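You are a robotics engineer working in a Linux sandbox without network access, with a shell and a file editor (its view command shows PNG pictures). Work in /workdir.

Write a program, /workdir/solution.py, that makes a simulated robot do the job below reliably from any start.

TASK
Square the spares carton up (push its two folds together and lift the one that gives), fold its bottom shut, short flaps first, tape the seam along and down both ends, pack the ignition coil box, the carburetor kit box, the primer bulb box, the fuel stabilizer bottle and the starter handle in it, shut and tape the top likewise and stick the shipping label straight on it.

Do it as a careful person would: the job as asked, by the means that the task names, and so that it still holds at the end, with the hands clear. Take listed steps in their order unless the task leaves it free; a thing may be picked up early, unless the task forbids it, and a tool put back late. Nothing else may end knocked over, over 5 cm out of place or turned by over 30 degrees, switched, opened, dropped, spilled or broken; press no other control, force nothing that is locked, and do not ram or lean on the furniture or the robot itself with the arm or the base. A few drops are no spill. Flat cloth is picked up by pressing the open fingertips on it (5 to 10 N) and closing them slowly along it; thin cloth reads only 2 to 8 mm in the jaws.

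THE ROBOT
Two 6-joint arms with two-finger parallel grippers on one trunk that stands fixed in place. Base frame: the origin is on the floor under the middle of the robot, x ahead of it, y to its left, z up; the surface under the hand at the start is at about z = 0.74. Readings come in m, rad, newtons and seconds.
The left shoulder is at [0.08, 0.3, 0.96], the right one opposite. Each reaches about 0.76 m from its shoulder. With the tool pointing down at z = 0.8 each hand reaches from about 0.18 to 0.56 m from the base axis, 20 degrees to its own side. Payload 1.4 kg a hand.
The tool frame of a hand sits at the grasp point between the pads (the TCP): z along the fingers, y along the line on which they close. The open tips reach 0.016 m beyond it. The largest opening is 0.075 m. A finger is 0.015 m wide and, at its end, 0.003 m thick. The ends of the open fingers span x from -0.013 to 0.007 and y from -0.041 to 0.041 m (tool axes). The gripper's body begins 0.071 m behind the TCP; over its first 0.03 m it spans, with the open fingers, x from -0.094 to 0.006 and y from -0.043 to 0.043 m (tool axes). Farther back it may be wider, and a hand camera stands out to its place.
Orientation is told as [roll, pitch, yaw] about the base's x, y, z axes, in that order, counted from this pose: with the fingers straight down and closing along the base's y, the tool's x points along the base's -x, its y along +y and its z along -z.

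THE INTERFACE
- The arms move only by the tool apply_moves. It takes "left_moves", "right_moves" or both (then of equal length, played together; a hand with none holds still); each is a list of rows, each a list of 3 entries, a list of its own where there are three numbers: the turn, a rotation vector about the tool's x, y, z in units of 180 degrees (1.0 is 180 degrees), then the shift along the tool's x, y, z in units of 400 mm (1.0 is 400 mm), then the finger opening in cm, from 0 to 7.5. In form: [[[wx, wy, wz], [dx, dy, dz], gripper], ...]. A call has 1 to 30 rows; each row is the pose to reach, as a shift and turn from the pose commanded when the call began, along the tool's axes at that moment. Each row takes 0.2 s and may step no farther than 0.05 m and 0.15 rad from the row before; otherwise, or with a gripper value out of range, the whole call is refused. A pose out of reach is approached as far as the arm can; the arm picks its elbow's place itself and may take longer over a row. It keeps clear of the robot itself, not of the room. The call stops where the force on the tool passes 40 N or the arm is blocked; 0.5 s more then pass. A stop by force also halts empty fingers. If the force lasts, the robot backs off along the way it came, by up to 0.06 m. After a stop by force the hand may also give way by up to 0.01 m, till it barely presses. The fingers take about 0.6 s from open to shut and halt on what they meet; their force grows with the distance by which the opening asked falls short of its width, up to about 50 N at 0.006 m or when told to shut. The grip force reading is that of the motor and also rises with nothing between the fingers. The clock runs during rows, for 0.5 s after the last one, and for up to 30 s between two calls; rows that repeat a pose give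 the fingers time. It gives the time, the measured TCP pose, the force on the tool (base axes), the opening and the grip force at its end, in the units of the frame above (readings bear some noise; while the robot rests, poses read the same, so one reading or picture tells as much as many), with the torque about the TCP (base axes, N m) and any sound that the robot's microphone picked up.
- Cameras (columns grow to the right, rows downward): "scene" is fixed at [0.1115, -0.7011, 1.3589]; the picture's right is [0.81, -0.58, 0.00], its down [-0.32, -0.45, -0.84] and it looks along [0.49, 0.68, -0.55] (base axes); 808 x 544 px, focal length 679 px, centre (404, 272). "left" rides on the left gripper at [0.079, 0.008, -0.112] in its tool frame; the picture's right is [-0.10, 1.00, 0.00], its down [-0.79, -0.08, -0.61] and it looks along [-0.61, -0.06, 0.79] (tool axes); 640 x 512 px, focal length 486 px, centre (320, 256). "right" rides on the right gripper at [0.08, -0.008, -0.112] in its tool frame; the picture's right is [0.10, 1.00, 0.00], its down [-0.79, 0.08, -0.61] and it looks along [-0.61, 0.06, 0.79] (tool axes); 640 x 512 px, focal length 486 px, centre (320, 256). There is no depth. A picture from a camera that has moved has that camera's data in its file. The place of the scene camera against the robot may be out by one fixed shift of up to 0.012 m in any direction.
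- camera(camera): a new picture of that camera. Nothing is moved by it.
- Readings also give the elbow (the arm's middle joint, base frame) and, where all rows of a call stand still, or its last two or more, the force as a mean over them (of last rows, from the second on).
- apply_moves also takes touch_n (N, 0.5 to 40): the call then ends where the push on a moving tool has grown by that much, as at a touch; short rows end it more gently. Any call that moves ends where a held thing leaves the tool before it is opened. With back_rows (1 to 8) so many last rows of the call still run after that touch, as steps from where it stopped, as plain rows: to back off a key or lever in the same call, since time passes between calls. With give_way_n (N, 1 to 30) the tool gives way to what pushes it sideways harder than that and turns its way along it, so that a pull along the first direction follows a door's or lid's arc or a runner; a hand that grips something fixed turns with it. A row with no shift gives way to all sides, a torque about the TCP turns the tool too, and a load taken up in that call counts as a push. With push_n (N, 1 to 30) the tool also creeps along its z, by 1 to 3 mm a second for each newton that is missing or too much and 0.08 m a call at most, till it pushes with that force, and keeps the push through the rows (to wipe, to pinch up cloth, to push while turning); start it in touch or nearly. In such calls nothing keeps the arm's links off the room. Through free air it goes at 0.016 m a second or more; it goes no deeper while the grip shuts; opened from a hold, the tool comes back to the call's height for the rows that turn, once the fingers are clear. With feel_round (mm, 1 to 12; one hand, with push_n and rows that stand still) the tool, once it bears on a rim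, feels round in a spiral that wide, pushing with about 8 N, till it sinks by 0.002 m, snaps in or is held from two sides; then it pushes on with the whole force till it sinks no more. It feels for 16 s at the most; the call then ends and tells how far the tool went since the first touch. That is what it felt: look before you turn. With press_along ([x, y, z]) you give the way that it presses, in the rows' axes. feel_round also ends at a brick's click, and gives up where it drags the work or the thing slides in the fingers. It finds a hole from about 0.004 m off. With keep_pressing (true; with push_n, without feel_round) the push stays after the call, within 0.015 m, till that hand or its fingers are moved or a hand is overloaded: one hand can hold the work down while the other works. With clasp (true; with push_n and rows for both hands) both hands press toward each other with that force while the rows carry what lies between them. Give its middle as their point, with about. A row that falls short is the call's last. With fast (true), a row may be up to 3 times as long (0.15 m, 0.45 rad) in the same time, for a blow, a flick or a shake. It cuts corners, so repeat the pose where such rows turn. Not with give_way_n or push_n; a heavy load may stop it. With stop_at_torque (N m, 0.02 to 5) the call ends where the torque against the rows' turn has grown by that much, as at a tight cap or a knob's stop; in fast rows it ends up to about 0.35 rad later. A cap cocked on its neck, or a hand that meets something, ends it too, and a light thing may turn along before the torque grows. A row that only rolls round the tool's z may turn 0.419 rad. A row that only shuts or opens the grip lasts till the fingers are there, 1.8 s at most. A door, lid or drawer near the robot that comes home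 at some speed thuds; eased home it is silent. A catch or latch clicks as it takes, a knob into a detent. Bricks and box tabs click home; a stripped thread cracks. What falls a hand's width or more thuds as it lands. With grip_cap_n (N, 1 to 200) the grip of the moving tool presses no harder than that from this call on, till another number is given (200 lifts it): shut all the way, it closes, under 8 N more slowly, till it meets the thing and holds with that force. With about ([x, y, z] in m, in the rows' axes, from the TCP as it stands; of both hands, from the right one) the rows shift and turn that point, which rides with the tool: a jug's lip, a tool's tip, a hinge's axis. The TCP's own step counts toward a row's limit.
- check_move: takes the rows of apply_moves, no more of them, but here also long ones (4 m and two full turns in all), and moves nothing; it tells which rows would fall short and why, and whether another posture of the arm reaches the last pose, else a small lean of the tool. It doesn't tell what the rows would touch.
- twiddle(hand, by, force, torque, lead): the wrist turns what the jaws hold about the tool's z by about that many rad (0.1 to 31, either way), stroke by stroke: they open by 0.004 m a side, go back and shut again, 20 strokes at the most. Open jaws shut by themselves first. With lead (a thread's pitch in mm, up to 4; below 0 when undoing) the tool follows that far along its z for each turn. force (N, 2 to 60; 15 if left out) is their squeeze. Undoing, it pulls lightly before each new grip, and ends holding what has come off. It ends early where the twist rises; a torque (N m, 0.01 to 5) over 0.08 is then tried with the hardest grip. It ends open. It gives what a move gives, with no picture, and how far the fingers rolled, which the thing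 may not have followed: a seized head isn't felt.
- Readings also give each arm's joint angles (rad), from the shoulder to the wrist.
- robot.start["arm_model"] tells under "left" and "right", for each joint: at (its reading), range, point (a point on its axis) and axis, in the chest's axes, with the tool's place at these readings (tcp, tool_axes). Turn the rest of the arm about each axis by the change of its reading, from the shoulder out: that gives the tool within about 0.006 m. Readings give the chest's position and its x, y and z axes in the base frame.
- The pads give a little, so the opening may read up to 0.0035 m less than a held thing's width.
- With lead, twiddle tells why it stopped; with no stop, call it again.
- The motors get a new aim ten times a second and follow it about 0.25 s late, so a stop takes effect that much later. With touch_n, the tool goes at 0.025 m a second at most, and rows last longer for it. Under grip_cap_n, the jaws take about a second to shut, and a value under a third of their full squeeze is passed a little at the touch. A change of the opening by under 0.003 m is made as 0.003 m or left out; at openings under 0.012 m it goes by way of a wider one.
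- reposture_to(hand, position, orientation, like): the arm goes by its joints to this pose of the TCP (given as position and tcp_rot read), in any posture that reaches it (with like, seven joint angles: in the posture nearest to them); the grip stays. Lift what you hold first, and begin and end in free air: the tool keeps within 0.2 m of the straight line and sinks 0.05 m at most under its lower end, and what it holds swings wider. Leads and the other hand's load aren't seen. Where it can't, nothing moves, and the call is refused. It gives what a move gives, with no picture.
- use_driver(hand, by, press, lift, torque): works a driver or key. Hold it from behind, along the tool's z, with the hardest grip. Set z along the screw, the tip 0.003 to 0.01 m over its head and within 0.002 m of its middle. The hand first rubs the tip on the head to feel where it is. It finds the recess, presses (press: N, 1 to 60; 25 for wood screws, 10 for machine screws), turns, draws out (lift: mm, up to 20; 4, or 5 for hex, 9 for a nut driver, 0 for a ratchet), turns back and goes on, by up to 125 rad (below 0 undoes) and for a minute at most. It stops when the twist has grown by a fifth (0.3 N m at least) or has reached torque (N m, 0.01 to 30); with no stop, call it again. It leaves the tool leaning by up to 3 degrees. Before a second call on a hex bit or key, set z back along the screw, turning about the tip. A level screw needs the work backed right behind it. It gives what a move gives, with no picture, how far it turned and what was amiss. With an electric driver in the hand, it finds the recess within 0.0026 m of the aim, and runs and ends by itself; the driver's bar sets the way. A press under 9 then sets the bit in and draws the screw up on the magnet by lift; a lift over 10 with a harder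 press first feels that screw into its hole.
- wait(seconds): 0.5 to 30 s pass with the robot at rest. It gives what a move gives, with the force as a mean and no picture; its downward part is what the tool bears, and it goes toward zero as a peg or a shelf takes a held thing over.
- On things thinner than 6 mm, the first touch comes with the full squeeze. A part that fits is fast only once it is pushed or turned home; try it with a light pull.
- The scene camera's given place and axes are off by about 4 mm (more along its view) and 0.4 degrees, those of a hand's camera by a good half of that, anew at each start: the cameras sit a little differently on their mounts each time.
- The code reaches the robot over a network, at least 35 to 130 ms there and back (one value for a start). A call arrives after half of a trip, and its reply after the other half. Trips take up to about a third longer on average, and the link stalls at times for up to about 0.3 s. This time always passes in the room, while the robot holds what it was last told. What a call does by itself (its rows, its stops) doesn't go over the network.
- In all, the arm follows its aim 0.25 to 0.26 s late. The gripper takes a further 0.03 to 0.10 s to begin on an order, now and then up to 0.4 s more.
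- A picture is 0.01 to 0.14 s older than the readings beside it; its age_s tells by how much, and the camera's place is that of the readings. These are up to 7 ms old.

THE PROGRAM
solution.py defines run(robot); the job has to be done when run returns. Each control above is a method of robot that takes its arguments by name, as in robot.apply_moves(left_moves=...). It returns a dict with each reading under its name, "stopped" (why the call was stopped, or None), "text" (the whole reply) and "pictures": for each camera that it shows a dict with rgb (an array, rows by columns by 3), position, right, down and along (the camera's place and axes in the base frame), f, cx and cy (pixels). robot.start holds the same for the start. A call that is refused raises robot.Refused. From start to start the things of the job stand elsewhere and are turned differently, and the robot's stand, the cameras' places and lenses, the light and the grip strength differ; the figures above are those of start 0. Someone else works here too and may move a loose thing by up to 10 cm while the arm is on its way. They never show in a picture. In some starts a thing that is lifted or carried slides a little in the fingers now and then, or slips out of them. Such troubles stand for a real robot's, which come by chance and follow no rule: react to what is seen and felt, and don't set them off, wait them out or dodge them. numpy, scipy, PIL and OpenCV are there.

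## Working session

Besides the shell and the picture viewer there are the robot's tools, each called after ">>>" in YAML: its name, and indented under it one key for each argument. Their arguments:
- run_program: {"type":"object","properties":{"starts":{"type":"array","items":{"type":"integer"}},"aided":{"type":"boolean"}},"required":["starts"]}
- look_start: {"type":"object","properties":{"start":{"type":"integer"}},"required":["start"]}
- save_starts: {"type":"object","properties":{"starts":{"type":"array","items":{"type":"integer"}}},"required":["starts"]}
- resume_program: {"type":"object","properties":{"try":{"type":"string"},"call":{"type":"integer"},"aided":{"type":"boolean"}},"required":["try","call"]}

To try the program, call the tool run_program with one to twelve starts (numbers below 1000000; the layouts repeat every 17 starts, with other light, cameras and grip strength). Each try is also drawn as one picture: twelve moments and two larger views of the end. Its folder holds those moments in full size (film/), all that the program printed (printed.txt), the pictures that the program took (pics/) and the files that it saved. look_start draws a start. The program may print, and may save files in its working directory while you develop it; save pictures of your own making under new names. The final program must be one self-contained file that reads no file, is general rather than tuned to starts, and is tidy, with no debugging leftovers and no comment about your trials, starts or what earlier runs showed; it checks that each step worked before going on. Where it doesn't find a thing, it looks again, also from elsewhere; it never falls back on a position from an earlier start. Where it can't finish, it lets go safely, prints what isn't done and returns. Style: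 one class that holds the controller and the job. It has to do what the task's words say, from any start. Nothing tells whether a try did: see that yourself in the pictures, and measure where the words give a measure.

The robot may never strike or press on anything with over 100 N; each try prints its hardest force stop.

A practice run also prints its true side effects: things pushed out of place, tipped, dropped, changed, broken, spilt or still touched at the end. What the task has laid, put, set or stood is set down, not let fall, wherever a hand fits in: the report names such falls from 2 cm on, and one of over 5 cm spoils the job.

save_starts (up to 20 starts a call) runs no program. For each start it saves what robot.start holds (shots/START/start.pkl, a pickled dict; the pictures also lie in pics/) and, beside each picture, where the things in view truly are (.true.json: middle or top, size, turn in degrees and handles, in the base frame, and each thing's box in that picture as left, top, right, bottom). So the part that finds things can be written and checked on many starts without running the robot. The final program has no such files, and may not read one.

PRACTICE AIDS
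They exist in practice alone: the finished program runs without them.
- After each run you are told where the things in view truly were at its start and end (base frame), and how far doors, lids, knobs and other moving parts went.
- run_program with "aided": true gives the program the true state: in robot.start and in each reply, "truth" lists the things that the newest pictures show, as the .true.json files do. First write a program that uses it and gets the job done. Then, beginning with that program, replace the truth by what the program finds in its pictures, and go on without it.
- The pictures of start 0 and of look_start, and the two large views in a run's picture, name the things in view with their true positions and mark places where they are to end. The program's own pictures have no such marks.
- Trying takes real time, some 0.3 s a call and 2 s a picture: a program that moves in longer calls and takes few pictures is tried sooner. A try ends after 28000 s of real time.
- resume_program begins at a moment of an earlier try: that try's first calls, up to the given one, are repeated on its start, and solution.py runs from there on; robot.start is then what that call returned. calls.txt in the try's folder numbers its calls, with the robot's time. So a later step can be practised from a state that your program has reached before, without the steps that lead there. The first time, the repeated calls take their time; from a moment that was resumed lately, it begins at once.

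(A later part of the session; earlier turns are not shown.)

```bash
cd /workdir && cat src/f_arrange.py; cat src/z_dev.py
```

```text
    # ------------------------------------------------------------ handling things

    def take(self, h, name, grasp):
        """Grips a thing from above and lifts it."""
        ware, expected = WARES[name], jaw_width(name, grasp)
        self.approach(h, name, (grasp[0] + 0.065 * self.things[name].axes[2], grasp[1]), min(7.5, 100 * expected + 2.5))
        p, R = gripping(self.things[name], grasp)
        self.move({h: [(p + 0.024 * UP, R)]}, speed=0.08)
        self.settle(h, within=0.002)
        self.move({h: [(p,)]}, speed=0.04, hold=1)
        self.settle(h, within=0.002)
        self.nudge(h, grip=0, hold=5, strict=False, grip_cap_n=ware.squeeze)
        print("   grip", name[:7], self.reading[h + "_width"], self.reading[h + "_grasp_force"])  #D
        thing, width = self.things[name], self.reading[h + "_width"]
        if not -0.006 < width - expected < 0.004:
            self.move({h: [(p, R), (p, R, min(7.5, 100 * width + 2.5))]}, speed=0.04, hold=3, strict=False)
            self.astray = name, h
            if name in SPARES and min(abs(width - ware.size[1:])) < 0.003:
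                self.things[name] = lying(name, thing.origin, about(UP, heading(thing.axes[:, 0])) @ about(X, 90 * (thing.axes[2, 2] > 0.5)))
            raise RuntimeError(f"the {name} wasn't gripped as it should be")
        self.homes.setdefault(name, self.things.pop(name))
        self.hold(h, name, grasp)
        self.nudge(h, 0.01 * UP, speed=0.03)
        self.nudge(h, 0.05 * UP, speed=0.08)
        self.see_held(h)

    def put(self, h, goal, rise=0.06):
        """Sets what a hand holds down from above."""
        hand, name = self.hand[h], self.hand[h].load
        self.travel(h, *gripping(altered(goal, origin=goal.origin + rise * UP), hand.grasp))
        self.see_held(h)
        if rise > 0.06:
            self.check_carton()
        p, R = gripping(goal, hand.grasp)
        for height, speed in ((rise, 0.08), (0.02, 0.08)):
            self.move({h: [(p + height * UP, R)]}, speed=speed)
            self.settle(h, within=0.002)
        self.move({h: [(p + 0.004 * UP,)]}, speed=0.04)
        hand.weight = 0.0
        self.move({h: [(p, R, None, -0.5 * UP)]}, speed=0.03, hold=1)
        self.rep(h)  #D
        along = level(heading(R[:, 0]))
        self.nudge(h, along * ((p + R @ hand.contact - self.point(h)) @ along), speed=0.03, hold=1)
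        self.rep(h)  #D
        opening, out = 100 * jaw_width(name, hand.grasp) + 0.9, 0.03 * unit(UP - R[:, 1] * R[2, 1] * (abs(R[2, 1]) > 0.5))
        self.hold(h)
        del self.homes[name]
        self.things[name] = lying(name, goal.origin, about(UP, heading(goal.axes[:, 0])), lowest(moved(SHAPES[name], goal.origin, goal.axes)))
        self.nudge(h, grip=opening, push=ZERO, hold=3)
        self.move({h: [(p + out,)]}, speed=0.05)
        self.move({h: [(p + out + (rise - 0.03) * UP,)]})

    def plan_move(self, name, goal, rise=0.06, leans=(0,)):
        """Which hand takes a spare to the goal, with which grasp, and how it lands there; None if neither can."""
        spare, thing, plans = SPARES[name], self.things[name], []
        way, end, tilt, ahead, lean, pitch = np.array(list(product(
            (0, 180), (0, 180), (-40, -30, -20, -15, -10, -5, 0, 10, 20, 30, 40), np.unique(np.linspace(*spare.stretch, 5)),
            leans, (0, 7, -7) if len(leans) > 1 else (0,)))).T
        G = about(UP, way) @ about(Y, -tilt) @ about(X, 180)
        g = np.outer(ahead, X) + max(0.005, spare.size[2] - 0.019) * UP - G @ TIP
        A = goal.axes @ about(X, lean) @ about(Y, pitch) @ about(UP, end)
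        o = goal.origin + np.outer(np.abs(A[:, 2, :2]) @ spare.size[:2] / 2, UP)
        boxes, table = self.obstacles(name)[1:], FURNITURE[:1]
        take, put = (thing.origin + g @ thing.axes.T, thing.axes @ G), (o + np.einsum("nij,nj->ni", A, g), A @ G)
        costs = 8 * abs(ahead - np.mean(spare.stretch)) + abs(lean) / 100 + abs(tilt) / 300 + abs(pitch) / 50
        for h in HANDS:
            slack = 0.01 * level(heading(thing.origin - COLUMN * vec(1, SIDE[h], 1)))
            stages = [(p + shift, R, boxes, table) for (p, R), shifts in (
                (put, (ZERO, rise / 3 * UP, rise * UP)), (take, (ZERO, 0.065 * UP + slack))) for shift in shifts]
            k, worth = self.best(h, stages, costs, 100 * spare.width + 0.5)
            if k is not None:
                plans.append(SimpleNamespace(hand=h, grasp=(g[k], G[k]), goal=make_thing(o[k], A[k]), rise=rise, worth=worth))
                print("   move plan", name[:7], h, way[k], end[k], tilt[k], ahead[k], lean[k], pitch[k], round(worth, 2))  #D
        return max(plans, key=lambda plan: plan.worth, default=None)

    def transfer(self, name, plan):
        self.park(OTHER[plan.hand])
        self.take(plan.hand, name, plan.grasp)
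        self.put(plan.hand, plan.goal, plan.rise)

    # ------------------------------------------------------------ making room

    def on_table(self, points):
        """How far inside the table's edge points lie."""
        centre, axes, half = self.table
        return (half - np.abs((points - centre) @ axes))[..., :2].min(-1)

    def fixtures(self):
        """The things on the table that mustn't be pushed."""
        return self.obstacles("carton", *SPARES)[len(FURNITURE):]

    def choose_places(self):
        """Where the carton is to stand: across the robot for most work, and slanted for the long flaps and the tape."""
        def worth(place, usual):
            room = min(box_distance(place.origin, self.fixtures()).min() - 0.175, self.on_table(place.origin) - 0.09, 0)
            return 3 * room - norm(place.origin[:2] - usual)

        def taping_worth(place):
            p, R = zip(*gun_poses(GUN_GRASP, place), *gun_poses(GUN_GRASP, altered(place, origin=place.origin - FLAP * UP)))
            ease = self.ease("right", np.array(p), np.array(R), 2.2, self.obstacles("carton", "tape gun", *SPARES)).min()
            return worth(place, (0.42, -0.02)) + 0.08 * min(ease, 0.6) - abs(heading(place.axes[:, 0]) - 150) / 1000

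        places = [standing(make_carton(vec(x, y, 0), about(UP, 90)))
                  for x, y in product(np.arange(0.37, 0.46, 0.01), np.arange(-0.06, 0.09, 0.02))]
        self.across = max(places, key=lambda place: worth(place, (0.39, 0)))
        self.hold("right", "tape gun", GUN_GRASP)
        self.slanted = max((shifted(place, (0, 0, twist)) for place, twist in product(places, (48, 54, 60))), key=taping_worth)
        self.hold("right")
        print("   places", self.across.origin, self.slanted.origin, heading(self.slanted.axes[:, 0]))  #D

    def work_zone(self):
        """Where no spare should lie: round the places of the carton, and behind them."""
        return [(self.across.origin + 0.2 * X, np.eye(3), vec(0.2, 0.15, 1))] + [
            box for place in (self.across, self.slanted) for box in disc(place.origin, 0.19, 1)]

    def plan_drag(self, name, thing, half, changes, costs):
        """The best way to slide a thing of this half size by one of the changes (x, y, turn), as the changes along it."""
        grid = np.array(list(product(*[np.linspace(-size, size, int(size / 0.015) + 2) for size in half[:2]], [0])))
        grid, shares = grid @ about(UP, heading(thing.axes[:, 0])).T, np.linspace(0, 1, 13)[:, None]
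        detours = np.r_[[ZERO], np.random.default_rng(0).normal(0, vec(0.05, 0.05, 15 * changes[:, 2].any()), (40, 3))]
        loose = self.obstacles(name, "tape gun", "label feeder", "leaflet")[len(FURNITURE):]
        found, least = None, np.inf
        for k in np.argsort(costs):
            if costs[k] < least:
                paths = shares * changes[k] + (1 - np.abs(2 * shares - 1)) * detours[:, None]
                middles = (thing.origin + paths) * vec(1, 1, 0) + (TABLE + 0.008) * UP
                points = middles[:, :, None] + (grid @ about(UP, -paths[..., 2].ravel())).reshape(*paths.shape[:2], -1, 3)
                hard = box_distance(points, self.fixtures()).min((2, 3))
                totals = (costs[k] + norm(detours / vec(0.3, 0.3, 150)) + 0.4 * (box_distance(points, loose).min((1, 2)) < 0.008).sum(1)
                          + 200 * np.maximum(np.minimum(hard[0, 0] - 0.002 + 0.05 * shares.T, 0.02) - hard, 0).max(1)
                          + 100 * np.maximum(0.05 - self.on_table(middles)[:, 4:].min(1), 0))
                if totals.min() < least:
                    found, least = paths[totals.argmin()], totals.min()
        print("   drag plan", name[:7], found[6], found[-1], round(least, 2))  #D
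        return found

    def plan_press(self, name, thing, path, options, above=0.05):
        """The tool poses in which the hands press on a thing along its path, or None. An option is {hand: spot from its middle}."""
        flat, boxes = name == "carton", self.obstacles(name)
        body = panels(thing) if flat else moved(SHAPES[name], thing.origin, thing.axes)
        top, turns = vec(*thing.origin[:2], TABLE + (2.5 * CARD if flat else SPARES[name].size[2])), self.turns[self.turns[:, 2, 2] < -0.4]

        def poses(spot, change, R, rise=0.0):
            return touching(top + vec(*change[:2], rise) + about(UP, change[2]) @ spot, UP, R), R

        def stages_of(option, h):
            stages = []
            for change, rise in [(path[0], above), (path[-1], above)] + [(change, 0) for change in path[::3]]:
                spin = about(UP, change[2])
                stages.append((*poses(option[h], change, turns, rise), boxes, moved(body, top - spin @ top + vec(*change[:2], 0), spin)))
            return stages, 1 + turns[:, 2, 2]

        found, worth = self.share(options, stages_of)
        print("   press", name[:7], found and {h: turns[k][:, 2].round(1) for h, k in found[1].items()}, round(worth, 2))  #D
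        return found and {h: [poses(found[0][h], change, turns[k]) for change in path] for h, k in found[1].items()}

    def drag(self, ways, rise):
        """Slides a thing over the table by pressing the fingertips on it; tells whether they have stayed on it."""
        self.move({h: [(way[0][0] + 0.01 * UP, way[0][1])] for h, way in ways.items()}, speed=0.06)
        self.settle(*ways, within=0.002)
        self.move({h: [way[0], (None, None, None, -7 * UP)] for h, way in ways.items()}, speed=0.04, hold=2)
        self.rep(*ways)  #D
        self.move({h: [(*b, None, 7 * (0.3 * unit(b[0] - a[0]) - UP)) for a, b in zip(way, way[1:])] for h, way in ways.items()},
                  speed=0.05, hold=1, strict=False)
        self.rep(*ways)  #D
        stayed = all(self.pose(h)[0][2] > way[-1][0][2] - 0.014 for h, way in ways.items())
        self.move({h: [(*self.pose(h), None, ZERO), (self.pose(h)[0] + rise * UP,)] for h in ways}, speed=0.06)
        return stayed

    def drag_spare(self, name, path):
        old = self.things[name]
        ways = self.plan_press(name, old, path, [{h: -0.22 * SPARES[name].size[2] * unit(path[1])} for h in HANDS])
        if not ways:
            raise RuntimeError(f"the {name} is out of reach")
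        (h, way), = ways.items()
        self.park(OTHER[h])
        self.approach(h, name, ((way[0][0] + 0.05 * UP - old.origin) @ old.axes, old.axes.T @ way[0][1]), 0)
        stayed = self.drag({h: [(p + self.things[name].origin - old.origin, R) for p, R in way]}, 0.05)
        self.things[name] = shifted(old, path[-1 if stayed else 2])
        self.see(name, h)

    def topple(self, name):
        """Lays a spare flat that stands on a narrow side: grips it by its faces and sets it down leaning, so that it tips over."""
        thing, boxes, plans = self.things[name], self.obstacles(name)[1:], []
        top, middle = max(((c[2] + np.abs(R[2]) @ half, c) for c, R, half in moved(SHAPES[name], thing.origin, thing.axes)), key=lambda pair: pair[0])
        edge = np.cross(thing.axes[:, 2], UP)
        way, tilt = np.array(list(product((0, 180), range(-40, 41, 10)))).T
        R = frame(UP, edge) @ about(UP, way) @ about(Y, -tilt) @ about(X, 180)
        g, G = (vec(*middle[:2], top - 0.017) - R @ TIP - thing.origin) @ thing.axes, thing.axes.T @ R
        for h, spot, lean, twist in product(HANDS, (middle, self.free_spots(name, middle, self.work_zone())[0][0]), (55, -55), (0, 45, -45)):
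            goal = lying(name, spot, about(UP, twist) @ about(edge, lean) @ thing.axes)
            stages = [(at.origin + g @ at.axes.T + rise * UP, at.axes @ G, boxes, FURNITURE[:1]) for at in (thing, goal) for rise in (0, 0.065)]
            k, worth = self.best(h, stages, abs(tilt) / 100 + 10 * max(0.08 - box_distance(spot, boxes).min(), 0), 100 * SPARES[name].size[2] + 2)
            if k is not None:
                plans.append(SimpleNamespace(hand=h, grasp=(g[k], G[k]), goal=goal, rise=0.06, worth=worth))
        if not plans:
            raise RuntimeError(f"the {name} can't be laid flat")
        plan = self.good_enough(plans)
        self.transfer(name, plan)
        self.see(name, plan.hand)

    def free_spots(self, name, near, zone):
        """Handy places for a spare outside the zone, the best first: the place, its bearing from the arm and its cost."""
        side, reach, bearing = np.array(list(product((1, -1), np.arange(0.26, 0.57, 0.05), range(-60, 125, 7)))).T
        spots = np.c_[COLUMN[0] + reach * cos(bearing), side * (COLUMN[1] + reach * sin(bearing)), np.full(len(side), TABLE)]
        room = np.minimum(box_distance(spots, self.obstacles(name)[1:]).min(1), self.on_table(spots) + 0.015)
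        costs = (norm(spots - near) + 10 * np.maximum(0.09 - room, 0) + 3 * np.maximum(abs(reach - 0.37) - 0.06, 0)
                 + 0.3 * (side < 0) + (norm(spots - near) < 0.03) + 9 * (room < 0.06))
        inside = box_distance(spots, zone).min(1) < 0.055
        costs = costs + inside * (1 + 2 * norm(spots - spots[np.argmin(costs + 9 * inside)]))
        free = [k for k in np.argsort(costs) if room[k] > 0.06]
        if not free:
            raise RuntimeError(f"there is no room for the {name}")
        return spots[free], (side * bearing)[free], costs[free]

    def bring(self, name, zone):
        """Moves a spare to a handy place outside the zone: carries it where it can be gripped, else drags it."""
        thing = self.things[name]
        if thing.axes[2, 2] < 0.5:
            return self.topple(name)
        spots, bearings, costs = self.free_spots(name, thing.origin, zone)
        for (spot, bearing), twist in product(zip(spots[:8], bearings) if self.plan_move(name, thing) else [], (0, 45, -45)):
            plan = self.plan_move(name, make_thing(spot, about(UP, bearing + twist)))
            if plan and plan.worth > 0:
                return self.transfer(name, plan)
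        shifts = (spots - thing.origin) * vec(1, 1, 0)
        return self.drag_spare(name, self.plan_drag(name, thing, SPARES[name].size / 2, shifts, 3 * costs + 60 * np.maximum(norm(shifts) - 0.25, 0)))

    def plan_sliding(self, carton, patience, above):
        """The path on which the flat carton goes to where both hands get at its folds, and where the hands may press on it."""
        goals = np.array([(*carton.origin[:2], heading(carton.axes[:, 0])),
                          *product(np.arange(0.33, 0.46, 0.03), np.arange(-0.06, 0.13, 0.03), range(-125, -54, 10))])
        changes, costs = wrap(goals - goals[0]), np.abs(wrap(goals - vec(0.38, 0, -85))) @ vec(10, 6, 0.02)
        worths = [self.square_worth(shifted(carton, change)) for change in changes]
        path = self.plan_drag("carton", carton, FLAT, changes, costs - (norm(changes) == 0) / patience + np.interp(worths, (-3, 0, 0.6), (30, 2, 0)))
        options = [{h: 0.09 * SIDE[h] * level(90 + twist - path[-1][2] / 2) for h in HANDS} for twist in (0, 25, -25)]
        if not path.any() or self.plan_press("carton", carton, path, options, above):
            return path, options
        return self.plan_drag("carton", carton, FLAT, changes[1:] * vec(1, 1, 0), costs[1:]), [{h: ZERO} for h in HANDS]

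    def clear(self, zone):
        """Takes all spares out of a zone."""
        for _ in range(12):
            inside = [name for name in SPARES if box_distance(
                self.things[name].origin + SPARES[name].balls[:, :3] @ self.things[name].axes.T, zone).min() < SPARES[name].size[2] / 2]
            print("   astray", inside)  #D
            if not inside:
                return
            self.bring(min(inside, key=lambda name: norm(self.things[name].origin - COLUMN)), zone)
        raise RuntimeError("the work place couldn't be cleared")

    def arrange(self):
        """Clears the work place of spares, and slides the flat carton there."""
        for slides in range(5):
            flat, rise = opened(self.carton, 2.0), 0.04 + WIDTH * sin(self.carton.skew)
            path, options = self.plan_sliding(flat, 1 / (1 + slides), rise)
            zone = [(c.origin, about(UP, heading(c.axes[:, 0])), FLAT + 0.01) for c in (shifted(flat, change) for change in path)]
            origin, axes, _ = zone[-1]
            self.clear(zone[2:] * bool(path.any()) + [(origin - 0.025 * axes[:, 0], axes, FLAT + vec(0.03, 0.01, 0)),
                                                      (origin - FLAT[0] * axes[:, 0], axes, vec(0.1, 0.07, 1))] + self.work_zone())
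            if not path.any():
                return
            ways = self.plan_press("carton", flat, path, options, rise)
            if ways:
                self.reach({h: [(way[0][0] + rise * UP, way[0][1], 0)] for h, way in ways.items()})
                self.drag(ways, rise)
                self.carton, self.maybe = shifted(self.carton, path[-1]), [shifted(flat, path[-1]), self.carton]
                self.see_carton()
        raise RuntimeError("the flat carton couldn't be slid to the work place")


from scipy.optimize import least_squares
import pickle, os, time as _time, traceback
np.set_printoptions(precision=4, suppress=True, linewidth=220)
_LOG = open("log.txt", "w") if os.getcwd() != "/workdir" else __import__("sys").stdout
_print = print
def print(*a): _LOG.write(" ".join(str(x) for x in a) + "\n"); _LOG.flush()
WN = ["front", "right", "back", "left"]
class Spy:
    def __init__(s, robot, dev): s.robot, s.dev, s.start, s.Refused = robot, dev, robot.start, robot.Refused
    def __getattr__(s, name):
        def call(**kw):
            r = getattr(s.robot, name)(**kw); s.dev.n += 1; s.dev.upd(r)
            x = [l for l in r.get("text", "").split("\n") if l and not l.startswith(("t:", "left_", "right_", "chest", "right joints", "left joints", "stops so far"))]
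            if r.get("stopped") or "out of reach" in r.get("text", ""): print("  STOP", s.dev.n, x)
            elif name != "camera" and x: print("  TEXT", s.dev.n, x)
            return r
        return call
def true_pose(t, n): return vec(*t["centre"][:2], t["yaw"] - 90 * (n == "starter handle"))
class Dev(Packer):
    def __init__(s, robot, state=None):
        s.n = 0; s.k = 0; s.T = {}; s.seen = {}; s.upd(robot.start); s._fake = getattr(robot, "rows", None) == 0
        start = robot.start
        if state:
            first = pickle.load(open(f"/workdir/runs/{state[0]}/pics.pkl", "rb"))
            robot.start = start = dict(first, **{k: v for k, v in start.items() if k != "pictures"})
        else: pickle.dump(start, open("pics.pkl", "wb"))
        super().__init__(Spy(robot, s))
        if state:
            pickle.dump(first, open("pics.pkl", "wb"))
            f = open(f"/workdir/runs/{state[0]}/states.pkl", "rb"); got = None
            try:
                while True:
                    n, b = pickle.load(f)
                    if n <= state[1]: got = b
            except EOFError: pass
            s.__dict__.update(pickle.loads(got)); s.n = state[1]
            for c in [s.carton, s.across, s.slanted, *s.maybe]:
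                if c and not hasattr(c, "taped"): c.taped = ()
            for h in HANDS:
                if not hasattr(s.hand[h], "grasp"): s.hold(h)
    def upd(s, r):
        if r.get("truth"): s.seen = {t["name"].replace("red ", ""): t for t in r["truth"]}; s.T.update(s.seen)
    def keep(s, picture, shot, cover):
        if s._fake: return
        rec = dict(n=s.n, t=s.reading["t"], png=cv2.imencode(".png", shot["rgb"], [16, 1])[1], cover=np.float32(cover), truth=s.seen,
                   **{k: v for k, v in vars(picture).items() if k != "image"})
        picture.n = s.n
        with open("pics.pkl", "ab") as f: pickle.dump(rec, f)
    def off(s, name, thing):
        if name == "carton":
            c = s.true_carton(s.T)
            if c is None: return "?"
            R = thing.axes @ c.axes.T
            return "%.0f %.0f %.0f mm %.1f deg sk %.0f/%.0f" % (*(1e3 * (thing.origin - c.origin)), np.degrees(rotvec_of(R))[2], thing.skew, c.skew)
        if name not in s.T: return "at %.3f %.3f %.0f" % (*thing.origin[:2], heading(thing.axes[:, 0]))
        t = true_pose(s.T[name], name)
        return "%.0f %.0f mm %.1f deg" % (*(1e3 * (thing.origin[:2] - t[:2])), wrap(heading(thing.axes[:, 0]) - t[2], 180 if "box" in name else 360))
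    def judge(s, name, found):
        print("   find", name[:7], f"#{s.n}", " | ".join(s.off(name, t) + " %.2f %d" % (sh, t.seen) for t, sh in sorted(found, key=lambda x: -x[1])[:2]))
    def mark(s, name):
        print("MARK", name, "call", s.n, "t", s.reading["t"], "cpu %.0f" % _time.process_time()); s.save()
    def save(s):
        b = pickle.dumps({k: v for k, v in s.__dict__.items() if k not in ("robot", "reading", "turns") and not k.startswith("_")})
        with open("states.pkl", "ab") as f: pickle.dump((s.n, b), f)
    def play(s, rows, **kw):
        s.save()
        try: return super().play(rows, **kw)
        finally: s.save()
    def true_carton(s, T=None):
        T = s.seen if T is None else T
        c = altered(s.carton) if s.carton else make_carton(ZERO, np.eye(3), 2.); c.flaps = c.flaps.copy(); names = {"spares carton": 0}
        for i, w in enumerate(WN):
            if i: names[f"spares carton {w} wall"] = i
            for e, en in enumerate(("bottom", "top")):
                n = f"spares carton {w} {en} flap"; names[n] = 4 + 4 * e + i
                if n in T: c.flaps[e, i] = T[n]["now"]
            if i and f"spares carton {w} wall" in T: a = T[f"spares carton {w} wall"]["now"]; c.skew = 180 - a if i == 2 else a
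        c0 = altered(c, origin=ZERO, axes=np.eye(3)); P = panels(c0); A, B = [], []
        for n, k in names.items():
            if n in T:
                A.append(P[k][0]); B.append(T[n]["centre"])
                if k >= 4: A.append(flap_frame(c0, k // 4 - 1, k % 4, 0)[0]); B.append(T[n]["pivot"])
        if len(A) < 4: return None
        A, B = np.array(A), np.array(B); R = Rotation.align_vectors(B - B.mean(0), A - A.mean(0))[0].as_matrix()
        c.axes, c.origin = R, B.mean(0) - R @ A.mean(0); c.known = [k for n, k in names.items() if n in T]
        return c
    def show(s, c):
        if c is None: return "unseen"
        z = c.axes[:, 2]; f = lambda e: " ".join("%d" % c.flaps[e, i] if 4 + 4 * e + i in getattr(c, "known", range(12)) else "?" for i in range(4))
        return f"at {c.origin.round(3)} x {heading(c.axes[:, 0]):.1f} z {z.round(2)} skew {c.skew:.0f} bot [{f(0)}] top [{f(1)}]"
    def rep(s, *hands):
        for h in hands or HANDS:
            (p, R), (a, Ra) = s.pose(h), s.aim(h)
            print(f"  #{s.n} t={s.reading['t']} {h[0]} pt", s.point(h).round(3), "e", (1e3 * (s.point(h) - a - Ra @ s.hand[h].contact)).round(1), "deg", np.degrees(rotvec_of(R @ Ra.T)).round(1), "F", s.reading[h + "_ft_force"], "w", s.reading[h + "_width"], s.reading[h + "_grasp_force"])
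    def snap(s, name, *cams):
        s.k += 1; T = {}
        for c in cams or ("scene",):
            p = s.robot.camera(camera=c)["pictures"][c]; T.update(s.seen)
            cv2.imwrite(f"s{s.k:02d}_{name}_{c}.jpg", np.ascontiguousarray(p["rgb"][:, :, ::-1]), [1, 90])
        c = s.true_carton(T); print("==", name, f"#{s.n}", s.show(c)); return c
    def true_things(s):
        s.things = {n: make_thing(vec(*t["centre"][:2], TABLE if n not in SPARES else t["foot_top_z"][0]), about(UP, true_pose(t, n)[2])) for n, t in s.T.items() if n in SHAPES}
    def trace(s, name, *cams):
        s.snap(name, "scene", *cams); s.rep()
    def sweep(s,works,goal):
        ok=super().sweep(works,goal)
        if s._fake:
            s.move({w.hand:[w.at(goal)] for w in works})
            for w in works: w.angle=goal
        return ok or s._fake
    def note(s):
        print("    at", " < ".join(f"{f.name}:{f.lineno}" for f in traceback.extract_tb(__import__("sys").exc_info()[2])[::-1][:5]), f"#{s.n}"); s.snap("trouble")
```

```bash
cd /workdir && cat src/d_move.py
```

```text
class Packer:
    """The controller of both arms, and the job."""

    def __init__(self, robot):
        self.robot, self.reading = robot, robot.start
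        chest, chest_axes = np.array(self.reading["chest position"]), np.array(self.reading["chest axes"])
        self.arm = {h: make_arm(self.reading["arm_model"][h], chest, chest_axes) for h in HANDS}
        self.hand = {h: SimpleNamespace(grip=7.5) for h in HANDS}
        self.turns, self.random, self.failures = tool_turns(), np.random.default_rng(0), 0
        self.things, self.carton, self.maybe, self.scene_error, self.tints = {}, None, [], np.zeros(6), {}
        self.table = self.across = self.slanted = self.pinch = None
        self.heard, self.runs, self.empty_grip = "", 0, 0.0
        self.astray, self.homes, self.sealed = None, {}, set()
        for h in HANDS:
            (p, R), (eye, axes) = self.read_pose(h), camera_pose(self.reading["pictures"][h])
            self.arm[h].mount = (eye - p) @ R, R.T @ axes
            self.hold(h)
            self.resync(h)

    # ------------------------------------------------------------ where the arms are

    def angles(self, h):
        return np.array(self.reading[h + "_joint angles"])[JOINTS]

    def commanded(self, h):
        """The pose that the motors are aiming at, from the torques that they give."""
        arm, q = self.arm[h], self.angles(h)
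        p, _, P, A = forward(arm, q)
        torques = joint_torques(P, A, p, self.reading[h + "_ft_force"]) + A @ self.reading[h + "_wrist_torque"]
        p, R, _, _ = forward(arm, q - torques / STIFFNESS)
        return p[0], R[0]

    def read_pose(self, h):
        turned = Rotation.from_euler("xyz", self.reading[h + "_tcp_rot"]).as_matrix()
        return np.array(self.reading[h + "_position"]), turned @ DOWN

    def load_torques(self, h, q, push):
        """The torques about the joints of what the hand carries and of the answer to its push."""
        hand = self.hand[h]
        p, R, P, A = forward(self.arm[h], q)
        return joint_torques(P, A, p + R @ hand.middle, -hand.weight * UP) - joint_torques(P, A, p + R @ hand.contact, push)

    def posture(self, h):
        """The joint angles as they truly are."""
        arm, q = self.arm[h], self.angles(h)
        return q + arm.error[:6] + FLEX * (own_weight(arm, q) + self.load_torques(h, q, self.hand[h].push))[0]

    def pose_at(self, h, q):
        p, R, _, _ = forward(self.arm[h], q)
        return p[0] + self.arm[h].error[6:9], R[0]

    def pose(self, h):
        return self.pose_at(h, self.posture(h))

    def aim(self, h):
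        return self.pose_at(h, self.hand[h].q)

    def point(self, h):
        """Where the point that the hand works with is."""
        p, R = self.pose(h)
        return p + R @ self.hand[h].contact

    def felt(self, h):
        """The force with which the hand pushes, from how far it has stayed behind its aim."""
        hand = self.hand[h]
        p, R, P, A = forward(self.arm[h], hand.q)
        levers = np.cross(A[0], p + R @ hand.contact - P[0]) / (STIFFNESS * FRICTION)[:, None]
        return hand.push + np.linalg.lstsq(levers, (hand.q - self.posture(h)) / FRICTION, rcond=None)[0]

    def solve(self, h, p, R):
        return inverse(self.arm[h], p - self.arm[h].error[6:9], R)

    def resync(self, h):
        hand = self.hand[h]
        hand.push, hand.lag, hand.trim = ZERO, np.zeros(6), np.zeros(6)
        hand.q, hand.command = self.posture(h), self.read_pose(h)

    def hold(self, h, name=None, grasp=None):
        """Notes what a hand holds, and how."""
        hand = self.hand[h]
        hand.load, hand.grasp, hand.weight, hand.middle, hand.contact, hand.held = name, grasp, 0.0, ZERO, TIP, np.zeros((0, 4))
        if name in WARES:
            ware, (place, axes) = WARES[name], grasp
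            hand.weight, hand.middle = ware.weight, (ware.middle - place) @ axes
            hand.contact = (ROLLER - place) @ axes if name == "tape gun" else TIP
            hand.held = np.c_[(ware.balls[:, :3] - place) @ axes, ware.balls[:, 3]]

    def held_thing(self, h, grasp=None):
        (p, R), (place, axes) = self.pose(h), grasp or self.hand[h].grasp
        return make_thing(p - R @ axes.T @ place, R @ axes.T)

    def check_holds(self):
        """Notes what has left a hand as lying on the table below it."""
        for h, hand in self.hand.items():
            if hand.load in WARES and self.reading[h + "_width"] < jaw_width(hand.load, hand.grasp) - 0.012:
                name, thing = hand.load, self.held_thing(h)
                self.things[name], self.astray = lying(name, thing.origin, about(UP, heading(thing.axes[:, 0]))), (name, h)
                self.hold(h)
                raise RuntimeError(f"the {name} has slipped out of the {h} hand")
            if hand.load == "label" and self.reading[h + "_grasp_force"] < 1.12 * self.empty_grip:
                self.hold(h)
                raise RuntimeError("the label isn't between the fingers")

    # ------------------------------------------------------------ moving

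    def play(self, rows, **options):
        """Runs {hand: (postures, grips, pushes)}, with aims that make up for load, friction and the arms' errors."""
        aims, lags = {}, {}
        for h, (q, grip, push) in rows.items():
            arm, hand = self.arm[h], self.hand[h]
            load, lags[h] = self.load_torques(h, q, push), [hand.lag]
            for step in np.diff(q, axis=0, prepend=[hand.q]):
                lags[h].append(np.clip(lags[h][-1] + step / 0.002, -1, 1))
            motors = (q - arm.error[:6] - FLEX * (own_weight(arm, q) + load) - load / STIFFNESS
                      + FRICTION * lags[h][1:] + hand.trim)
            p, R, _, _ = forward(arm, np.clip(motors, arm.range[:, 0] + 0.01, arm.range[:, 1] - 0.01))
            aims[h] = np.r_[[hand.command[0]], p], np.r_[[hand.command[1]], R]
        shifts = {h: np.diff(p, axis=0) for h, (p, _) in aims.items()}
        turns = {h: rotvec_of(R[:-1].transpose(0, 2, 1) @ R[1:]) for h, (_, R) in aims.items()}
        parts = np.max([np.maximum(norm(shifts[h]) / 0.048, norm(turns[h]) / 0.145) for h in rows], 0).astype(int) + 1
        index, share = np.repeat(np.arange(len(parts)), parts), np.concatenate([np.arange(1, n + 1) / n for n in parts])
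        aims = {h: (p[index] + shifts[h][index] * share[:, None], R[index] @ turn(turns[h][index] * share[:, None]))
                for h, (p, R) in aims.items()}
        first = 0
        while first < len(index):
            steps = {}
            for h, (p, R) in aims.items():
                p0, R0 = self.hand[h].command
                steps[h] = rotvec_of(R0.T @ R[first:first + 30]) / np.pi, (p[first:first + 30] - p0) @ R0 / 0.4
            wide = np.flatnonzero(np.max([norm(w) for w, _ in steps.values()], 0) > 0.9)
            count = wide[0] if len(wide) else min(30, len(index) - first)
            self.reading = self.robot.apply_moves(**options, **{
                h + "_moves": [[w[k].tolist(), d[k].tolist(), float(rows[h][1][index[first + k]])] for k in range(count)]
                for h, (w, d) in steps.items()})
            self.heard += " ".join(re.findall("heard: .*", self.reading["text"]))
            short = re.search(r"out of reach.*?row (\d+)", self.reading["text"])
            first += int(short[1]) if short else count
            for h, (q, grip, push) in rows.items():
                hand, k = self.hand[h], index[first - 1]
                hand.q, hand.grip, hand.push, hand.lag = q[k], grip[k], push[k], lags[h][k + 1]
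                hand.command = aims[h][0][first - 1], aims[h][1][first - 1]
            reset = [h for h in HANDS if self.reading["stopped"] or f"{h} hand out of reach" in self.reading["text"]]
            for h in reset:
                self.resync(h)
            self.check_holds()
            if reset:
                return False
        return True

    def move(self, ways, speed=0.12, hold=0, strict=True, **options):
        """Moves along straight lines through {hand: [(p, R, grip, push), ...]}; what is left out or None stays."""
        last = {h: (*self.aim(h), self.hand[h].grip, self.hand[h].push) for h in ways}
        rows = {h: [] for h in ways}
        for i in range(max(len(way) for way in ways.values())):
            ends = {}
            for h, way in ways.items():
                given = (*way[min(i, len(way) - 1)], None, None, None)
                ends[h] = [old if new is None else new for old, new in zip(last[h], given)]
            turns = {h: rotvec_of(last[h][1].T @ ends[h][1]) for h in ways}
            count = 1 + int(max(max(norm(ends[h][0] - last[h][0]) / (0.2 * speed), norm(turns[h]) / min(0.12, 2 * speed),
                                    norm(ends[h][3] - last[h][3]) / 2.5) for h in ways))
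            for h, share in product(ways, np.arange(1, count + 1) / count):
                (p0, R0, _, f0), (p1, _, grip, f1) = last[h], ends[h]
                rows[h].append((p0 + (p1 - p0) * share, R0 @ turn(turns[h] * share), grip, f0 + (f1 - f0) * share))
            last = ends
        for h in ways:
            p, R, grip, push = (np.array(part) for part in zip(*rows[h] + rows[h][-1:] * hold))
            q, margin = self.solve(h, p, R)
            if margin.min() < min(-0.04, margin[0] - 0.02):
                raise RuntimeError(f"the {h} hand can't reach where it has to go")
            rows[h] = q, grip, push
        if not self.play(rows, **options) and strict:
            raise RuntimeError(self.reading["stopped"] or "a hand fell short of its way")

    def settle(self, *hands, within=0.0012):
        """Trims the aims till the hands have come to rest where they should."""
        for _ in range(3):
            rows = {}
            for h in hands:
                hand, (p, R) = self.hand[h], self.aim(h)
                if norm(self.point(h) - p - R @ hand.contact) > within:
                    miss = hand.q - self.posture(h)
                    hand.trim = hand.trim + np.where(np.abs(miss) > 0.0015, miss, 0)
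                    rows[h] = np.array([hand.q] * 2), [hand.grip] * 2, np.array([hand.push] * 2)
            if not rows or not self.play(rows):
                return

    def nudge(self, h, shift=ZERO, grip=None, push=None, **options):
        self.move({h: [(self.aim(h)[0] + shift, None, grip, push)]}, **options)

    def wait(self, seconds):
        self.reading = self.robot.wait(seconds=seconds)

    # ------------------------------------------------------------ keeping clear

    def obstacles(self, *without):
        things = {name: moved(SHAPES[name], thing.origin, thing.axes) for name, thing in self.things.items()}
        things["carton"] = panels(self.carton) if self.carton else []
        return FURNITURE + [box for name, boxes in things.items() if name not in without for box in boxes]

    def balls(self, h, q=None, grip=None):
        hand = self.hand[h]
        carried = np.r_[hand_balls(SIDE[h], hand.grip if grip is None else grip), hand.held]
        return arm_balls(self.arm[h], hand.q if q is None else q, carried)

    @staticmethod
    def gaps(balls, boxes, other=None):
        """How far each ball (n, m) is from the boxes and from the other arm's balls."""
        centres, radii = balls
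        low, high = centres.min((0, 1)) - 0.09, centres.max((0, 1)) + 0.09
        near = [b for b in boxes if (np.abs(b[0] - (low + high) / 2) < (high - low) / 2 + np.abs(b[1]) @ b[2]).all()]
        gap = box_distance(centres, near).min(-1) if near else np.full(centres.shape[:2], 0.1)
        if other is not None:
            there, sizes = other[0][0], other[1]
            square = (centres ** 2).sum(-1)[..., None] - 2 * centres @ there.T + (there ** 2).sum(-1)
            gap = np.minimum(gap, (np.sqrt(np.maximum(square, 0)) - sizes).min(-1) - 0.008)
        hand = centres[:, :-ARM_BALLS]
        columns = np.hypot(hand[..., 0] - COLUMN[0], np.abs(hand[..., 1]) - COLUMN[1]) - 0.075
        gap[:, :-ARM_BALLS] = np.minimum(gap[:, :-ARM_BALLS], columns + np.maximum(hand[..., 2] - 1.05, 0))
        return gap - radii

    def ease(self, h, p, R, grip, boxes, touched=(), other=None):
        """Rates tool poses: 1 and more is at ease, under 0 is out of reach or in the way of something.

        The fingertips may touch the boxes named so, and the rest of the hand needs less room the nearer it is to them."""
        q, margin = self.solve(h, p, R)
        rating = (margin - 0.02) / 0.12
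        for chunk in np.array_split(np.flatnonzero(rating > 0), 1 + (rating > 0).sum() // 200):
            if len(chunk):
                balls = self.balls(h, q[chunk], grip)
                away = norm(balls[0][0][:, None] - balls[0][0][:4]).min(1)
                need = np.minimum(0.002 + 0.2 * away, 0.015)
                room = np.minimum(self.gaps(balls, boxes, other) / np.maximum(need, 0.006),
                                  np.where(away > 0, (self.gaps(balls, touched) + 0.001) / need, 9))
                rating[chunk] = np.minimum(rating[chunk], room.min(1))
        return rating

    def best(self, h, stages, costs, grip=0):
        """The best candidate and its worth. A stage: the candidates' poses, the boxes to avoid and to touch, other balls."""
        rating, costs = np.full(len(costs), 1.3), costs + 0.15 * min(self.failures, 4) * self.random.random(len(costs))
        for p, R, *_ in stages:
            rating = np.minimum(rating, (self.solve(h, p, R)[1] - 0.02) / 0.12)
        order = np.argsort(costs - rating)
        order = order[rating[order] > 0]
        found, worth = None, -np.inf
        for first in range(0, len(order), 150):
            keep = order[first:first + 150]
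            for p, R, *around in stages:
                keep = keep[(rating[keep] > 0) & (rating[keep] - costs[keep] > worth)]
                if len(keep):
                    rating[keep] = np.minimum(rating[keep], self.ease(h, p[keep], R[keep], grip, *around))
            for k in keep[rating[keep] > 0]:
                if rating[k] - costs[k] > worth:
                    found, worth = k, rating[k] - costs[k]
        return found, worth

    def share(self, options, stages_of):
        """The best of several options {hand: its part in a job}, with each hand's candidate, and its worth."""
        found, worth = None, -np.inf
        for option in options:
            alone = {h: self.best(h, *stages_of(option, h)) for h in option}
            first = min(option, key=lambda h: alone[h][1])
            picks, least = {first: alone[first][0]}, alone[first][1]
            if least > worth and OTHER[first] in option:
                k, (stages, costs) = picks[first], stages_of(option, OTHER[first])
                others = [self.balls(first, self.solve(first, p[k], R[k])[0], 0) for p, R, *_ in stages_of(option, first)[0]]
                picks[OTHER[first]], second = self.best(OTHER[first], [(*s, other) for s, other in zip(stages, others)], costs)
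                least = min(least, second)
            if least > worth:
                found, worth = (option, picks), least
        return found, worth

    def route(self, h, goal, grip, without=()):
        """Postures that lead to the goal posture clear of everything, or None."""
        start, boxes, other = self.hand[h].q, self.obstacles(*without), self.balls(OTHER[h])
        grip, limits = max(grip, self.hand[h].grip), self.arm[h].range
        ends = self.balls(h, np.array([start, goal]), grip)
        end_gaps = self.gaps(ends, boxes, other)

        def line(a, b):
            return np.linspace(a, b, int(np.abs(b - a).max() / 0.04) + 2)[1:]

        def margins(q):
            return inverse(self.arm[h], *forward(self.arm[h], q)[:2])[1]

        def free(a, b):
            balls = self.balls(h, line(a, b), grip)
            need = np.min([gap - 0.002 + 0.15 * norm(balls[0] - at) for at, gap in zip(ends[0], end_gaps)], 0)
            clear = (self.gaps(balls, boxes, other) > np.minimum(need, 0.022)).all(1)
            return np.logical_and.accumulate(clear & (margins(line(a, b)) > min(0.08, least) - 0.01))

        def backed_off(q):
            p, R = self.pose_at(h, q)
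            shifts = [d * way for d in (0.04, 0.08, 0.15) for way in (UP, -R[:, 2], unit(UP - R[:, 2]))]
            near, margin = self.solve(h, p + np.array(shifts), np.array([R] * len(shifts)))
            return [[q]] + [[q, n] for n in near[margin > 0.02] if free(q, n)[-1]]

        def length(nodes):
            return np.abs(np.diff(nodes, axis=0) * vec(2, 2, 1.5, 1, 1, 0.8)).max(1).sum()

        def grow(tree, toward):
            branch = min(tree, key=lambda way: np.abs(way[-1] - toward).sum())
            steps = free(branch[-1], toward)
            if steps.any():
                tree.append(branch + [line(branch[-1], toward)[steps][-1]])
            return steps[-1]

        def search():
            trees = backed_off(start), backed_off(goal)
            for way in sorted((a + [b[-1]] + b[::-1] for a, b in product(*trees)), key=length):
                if all(free(a, b)[-1] for a, b in zip(way, way[1:])):
                    return way
            for i in range(400):
                a, b = trees[i % 2], trees[1 - i % 2]
                around = (a[-1][-1], (start + goal) / 2)[self.random.integers(2)] + vec(0, -0.15, -0.15, 0.15, 0, 0)
                grow(a, np.clip(self.random.normal(around, 0.45), limits[:, 0] + 0.05, limits[:, 1] - 0.05))
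                if grow(b, a[-1][-1]):
                    return trees[0][-1] + trees[1][-1][::-1]
            return None

        least = margins(np.array([start, goal])).min()
        if free(start, goal)[-1]:
            return line(start, goal)
        way, found = search(), []
        while way and len(way) > 1:
            skip = next((k for k in range(len(way) - 1, 1, -1) if free(way[0], way[k])[-1]), 1)
            found, way = found + list(line(way[0], way[skip])), way[skip:]
        return np.array(found) if found else None

    def travel(self, h, p, R, grip=None, without=()):
        """Takes a hand to a pose through free air."""
        hand = self.hand[h]
        grip = hand.grip if grip is None else grip
        goal, margin = self.solve(h, p, R)
        for _ in range(3):
            way = self.route(h, goal[0], grip, without) if margin[0] > -0.02 else None
            if way is None:
                break
            way = np.r_[[hand.q], way]
            places, axes, _, _ = forward(self.arm[h], way)
            steps = np.max([norm(np.diff(places, axis=0)) / 0.045, np.abs(np.diff(way, axis=0)).max(1) / 0.14,
                            norm(rotvec_of(axes[:-1].transpose(0, 2, 1) @ axes[1:])) / 0.135], 0)
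            run = np.r_[0, np.cumsum(steps + 1e-9)]
            at = np.r_[np.linspace(0, max(run[-1] - 0.4, 0), int(run[-1]) + 2)[1:], run[-1]]
            q = np.stack([np.interp(at, run, joint) for joint in way.T], 1)
            hand.trim = np.zeros(6)
            if self.play({h: (q, [grip] * len(q), np.zeros((len(q), 3)))}):
                return
        raise RuntimeError(f"the {h} hand found no free way")

    def reach(self, ways):
        """Takes the hands to the beginnings of their ways on the carton, in whichever order works."""
        for first in sorted(ways, key=lambda h: norm(self.aim(OTHER[h])[0] - ways[h][0][0]), reverse=True):
            if len(ways) > 1 and self.route(first, self.solve(first, *ways[first][0][:2])[0][0], ways[first][0][2]) is not None:
                break
        else:
            self.park(OTHER[first])
        for h in sorted(ways, key=lambda h: h != first):
            self.travel(h, *ways[h][0][:3])
        self.check_carton()

    def back_off(self, h):
        """Takes a hand's push off, and the hand a little way back from what it touches."""
        (p, R), ways = self.pose(h), unit(np.delete(CUBE, 13, 0))
        worth = ways @ unit(UP - R[:, 2] - unit(self.hand[h].push))
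        for distance in (0.01, 0.02, 0.04):
            q, margin = self.solve(h, p + distance * ways, np.array([R] * len(ways)))
            gaps = self.gaps(self.balls(h, q), self.obstacles(), self.balls(OTHER[h])).min(1)
            worth = worth + 40 * np.minimum(gaps, 0.015) + 20 * np.minimum(margin, 0)
        self.move({h: [(p, R, None, ZERO), (p + 0.04 * ways[worth.argmax()],)]}, speed=0.05, strict=False)

    def park(self, h):
        out = 35 * SIDE[h]
        self.travel(h, COLUMN * vec(1, SIDE[h], 1) + 0.25 * level(out) + 1.05 * UP, about(UP, out) @ about(Y, -25) @ DOWN)
```

```bash
cd /workdir && grep -n "MARK" runs/089_start43/log.txt | head -20; awk '/MARK packing the fuel/,/MARK packing the primer/' runs/089_start43/log.txt | cut -c1-220 | head -70
```

```text
17:MARK finding the things call 78 t 190.4 cpu 43
47:MARK squaring the carton up call 128 t 282.8 cpu 51
90:MARK folding the bottom's short flaps call 193 t 379.7 cpu 60
112:MARK folding the bottom's long flaps call 227 t 432.9 cpu 64
156:MARK taping the bottom call 304 t 559.6 cpu 67
183:MARK standing the carton upright call 364 t 658.1 cpu 74
195:MARK packing the carburetor kit box call 401 t 703.6 cpu 76
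214:MARK packing the fuel stabilizer bottle call 456 t 780.9 cpu 78
233:MARK packing the ignition coil box call 511 t 850.4 cpu 81
252:MARK packing the primer bulb box call 564 t 919.8 cpu 83
264:MARK packing the starter handle call 603 t 965.3 cpu 84
449:MARK folding the top's short flaps call 811 t 1275.1 cpu 120
MARK packing the fuel stabilizer bottle call 456 t 780.9 cpu 78
   drag plan ignitio [-0.1092  0.0389  0.    ] [-0.2183  0.0777  0.    ] 0.7
   press ignitio {'left': array([ 0.5, -0.4, -0.8])} 1.05
   approach ignitio -5 -3 mm -0.7 deg -> 0 -0 mm 0.3 deg dz -2 1.0 72 [np.float64(0.36), np.float64(1.0)]
  #464 t=794.1 l pt [0.693 0.195 0.778] e [-7.   1.2  1.5] deg [ 0.3 -0.  -0.2] F [0.8, 0.0, 8.1] w 0.0 7.2
  #465 t=799.7 l pt [0.466 0.272 0.781] e [-15.5   0.4   4.5] deg [ 1.7  1.4 -0.1] F [2.7, -0.4, 5.2] w 0.0 7.2
   find ignitio #469 4 -2 mm -0.3 deg 0.91 44 | 4 -2 mm -0.3 deg 0.89 44
   move plan ignitio left 0.0 0.0 0.0 0.0 10.0 7.0 0.28
   approach ignitio 4 -2 mm -0.3 deg -> 1 -0 mm -0.8 deg dz 3 1.0 73 [np.float64(0.45), np.float64(1.0)]
   grip ignitio 0.0514 12.1
   held ignitio #484 [ 0.0033 -0.0017  1.1367] 0.73
  STOP 485 ['left hand out of reach, approached as far as the arm can: row 6 (row 6: joint 4 at its end (1 is at the shoulder); short by 0.018 m and 0.035 rad)']
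   held ignitio #487 [ 0.0017 -0.0029  1.9576] 0.77
  #500 t=839.5 l pt [0.36  0.006 0.775] e [-0.5 -0.1  1.3] deg [ 0.2  0.3 -0.1] F [0.2, 0.3, -0.4] w 0.0514 12.4
  #501 t=840.5 l pt [0.36  0.006 0.775] e [-0.4 -0.2  1.3] deg [ 0.2  0.3 -0.1] F [-1.7, 0.9, 0.1] w 0.0514 12.4
== packed #506 at [ 0.384 -0.012  0.79 ] x -89.4 z [-0.  0.  1.] skew 90 bot [? ? 90 90] top [1 -45 0 -54]
  #506 t=844.4 l pt [0.358 0.005 0.901] e [-2.1 -1.6  2. ] deg [ 0.2  0.3 -0.1] F [0.8, 0.3, -1.2] w 0.0612 0.2
  #506 t=844.4 r pt [ 0.272 -0.449  1.039] e [-0.5 -0.2  2.5] deg [-0.2  0.3  0. ] F [0.7, 0.0, -0.4] w 0.0 39.7
   find carton #511 -0 3 -0 mm -0.9 deg sk 90/90 0.88 310
MARK packing the ignition coil box call 511 t 850.4 cpu 81
   drag plan primer  [-0.1038 -0.0508  0.    ] [-0.2076 -0.1016  0.    ] 0.96
   press primer  {'left': array([ 0.7, -0.1, -0.7])} 1.03
   approach primer  -5 -5 mm -2.7 deg -> -3 1 mm 0.2 deg dz 1 1.0 54 [np.float64(0.46), np.float64(1.0)]
  #519 t=863.4 l pt [0.73  0.381 0.768] e [-4.6  2.9 -7. ] deg [-0.4  1.6  0.3] F [-4.1, -0.9, 9.3] w 0.0 9.7
  STOP 520 ['stopped in row 25 (left hand): the arm was blocked (hand on something outside); the commanded pose is now the measured one']
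  #520 t=869.5 l pt [0.527 0.284 0.775] e [0. 0. 0.] deg [0. 0. 0.] F [-0.1, 0.2, -0.5] w 0.0 9.2
   find primer  #524 2 -2 mm 0.4 deg 0.91 55 | 2 -2 mm 0.8 deg 0.91 55
   move plan primer  left 180.0 180.0 -5.0 0.0 -17.0 0.0 1.03
   approach primer  2 -2 mm 0.4 deg -> -5 -3 mm -0.7 deg dz 4 1.0 62 [np.float64(0.47), np.float64(1.0)]
   grip primer  0.0392 9.5
   held primer  #539 [ 0.0003 -0.0036 -0.6317] 0.95
   held primer  #541 [-0.0034 -0.0007  0.1691] 0.16
  #553 t=909.7 l pt [ 0.418 -0.011  0.797] e [-0.3 -1.   5.3] deg [-0.3 -0.7 -0. ] F [-0.7, -0.3, 5.0] w 0.0388 8.9
  #554 t=910.7 l pt [ 0.419 -0.01   0.796] e [-0.2 -1.9  5.2] deg [-0.4 -0.6 -0. ] F [0.3, -0.7, 3.8] w 0.0388 9.4
== packed #559 at [ 0.384 -0.012  0.79 ] x -89.4 z [-0.  0.  1.] skew 90 bot [90 ? ? ?] top [1 -45 0 -54]
  #559 t=914.6 l pt [ 0.421 -0.01   0.883] e [ 2.  -0.1 -8.3] deg [1.  0.6 0.4] F [-0.9, 0.8, -0.9] w 0.049 0.1
  #559 t=914.6 r pt [ 0.272 -0.447  1.035] e [-0.3  1.4 -2.2] deg [0.4 0.3 0.2] F [0.4, -0.4, 0.4] w 0.0 39.2
   find carton #564 -0 2 -0 mm -0.7 deg sk 90/90 0.85 297
MARK packing the primer bulb box call 564 t 919.8 cpu 83
```

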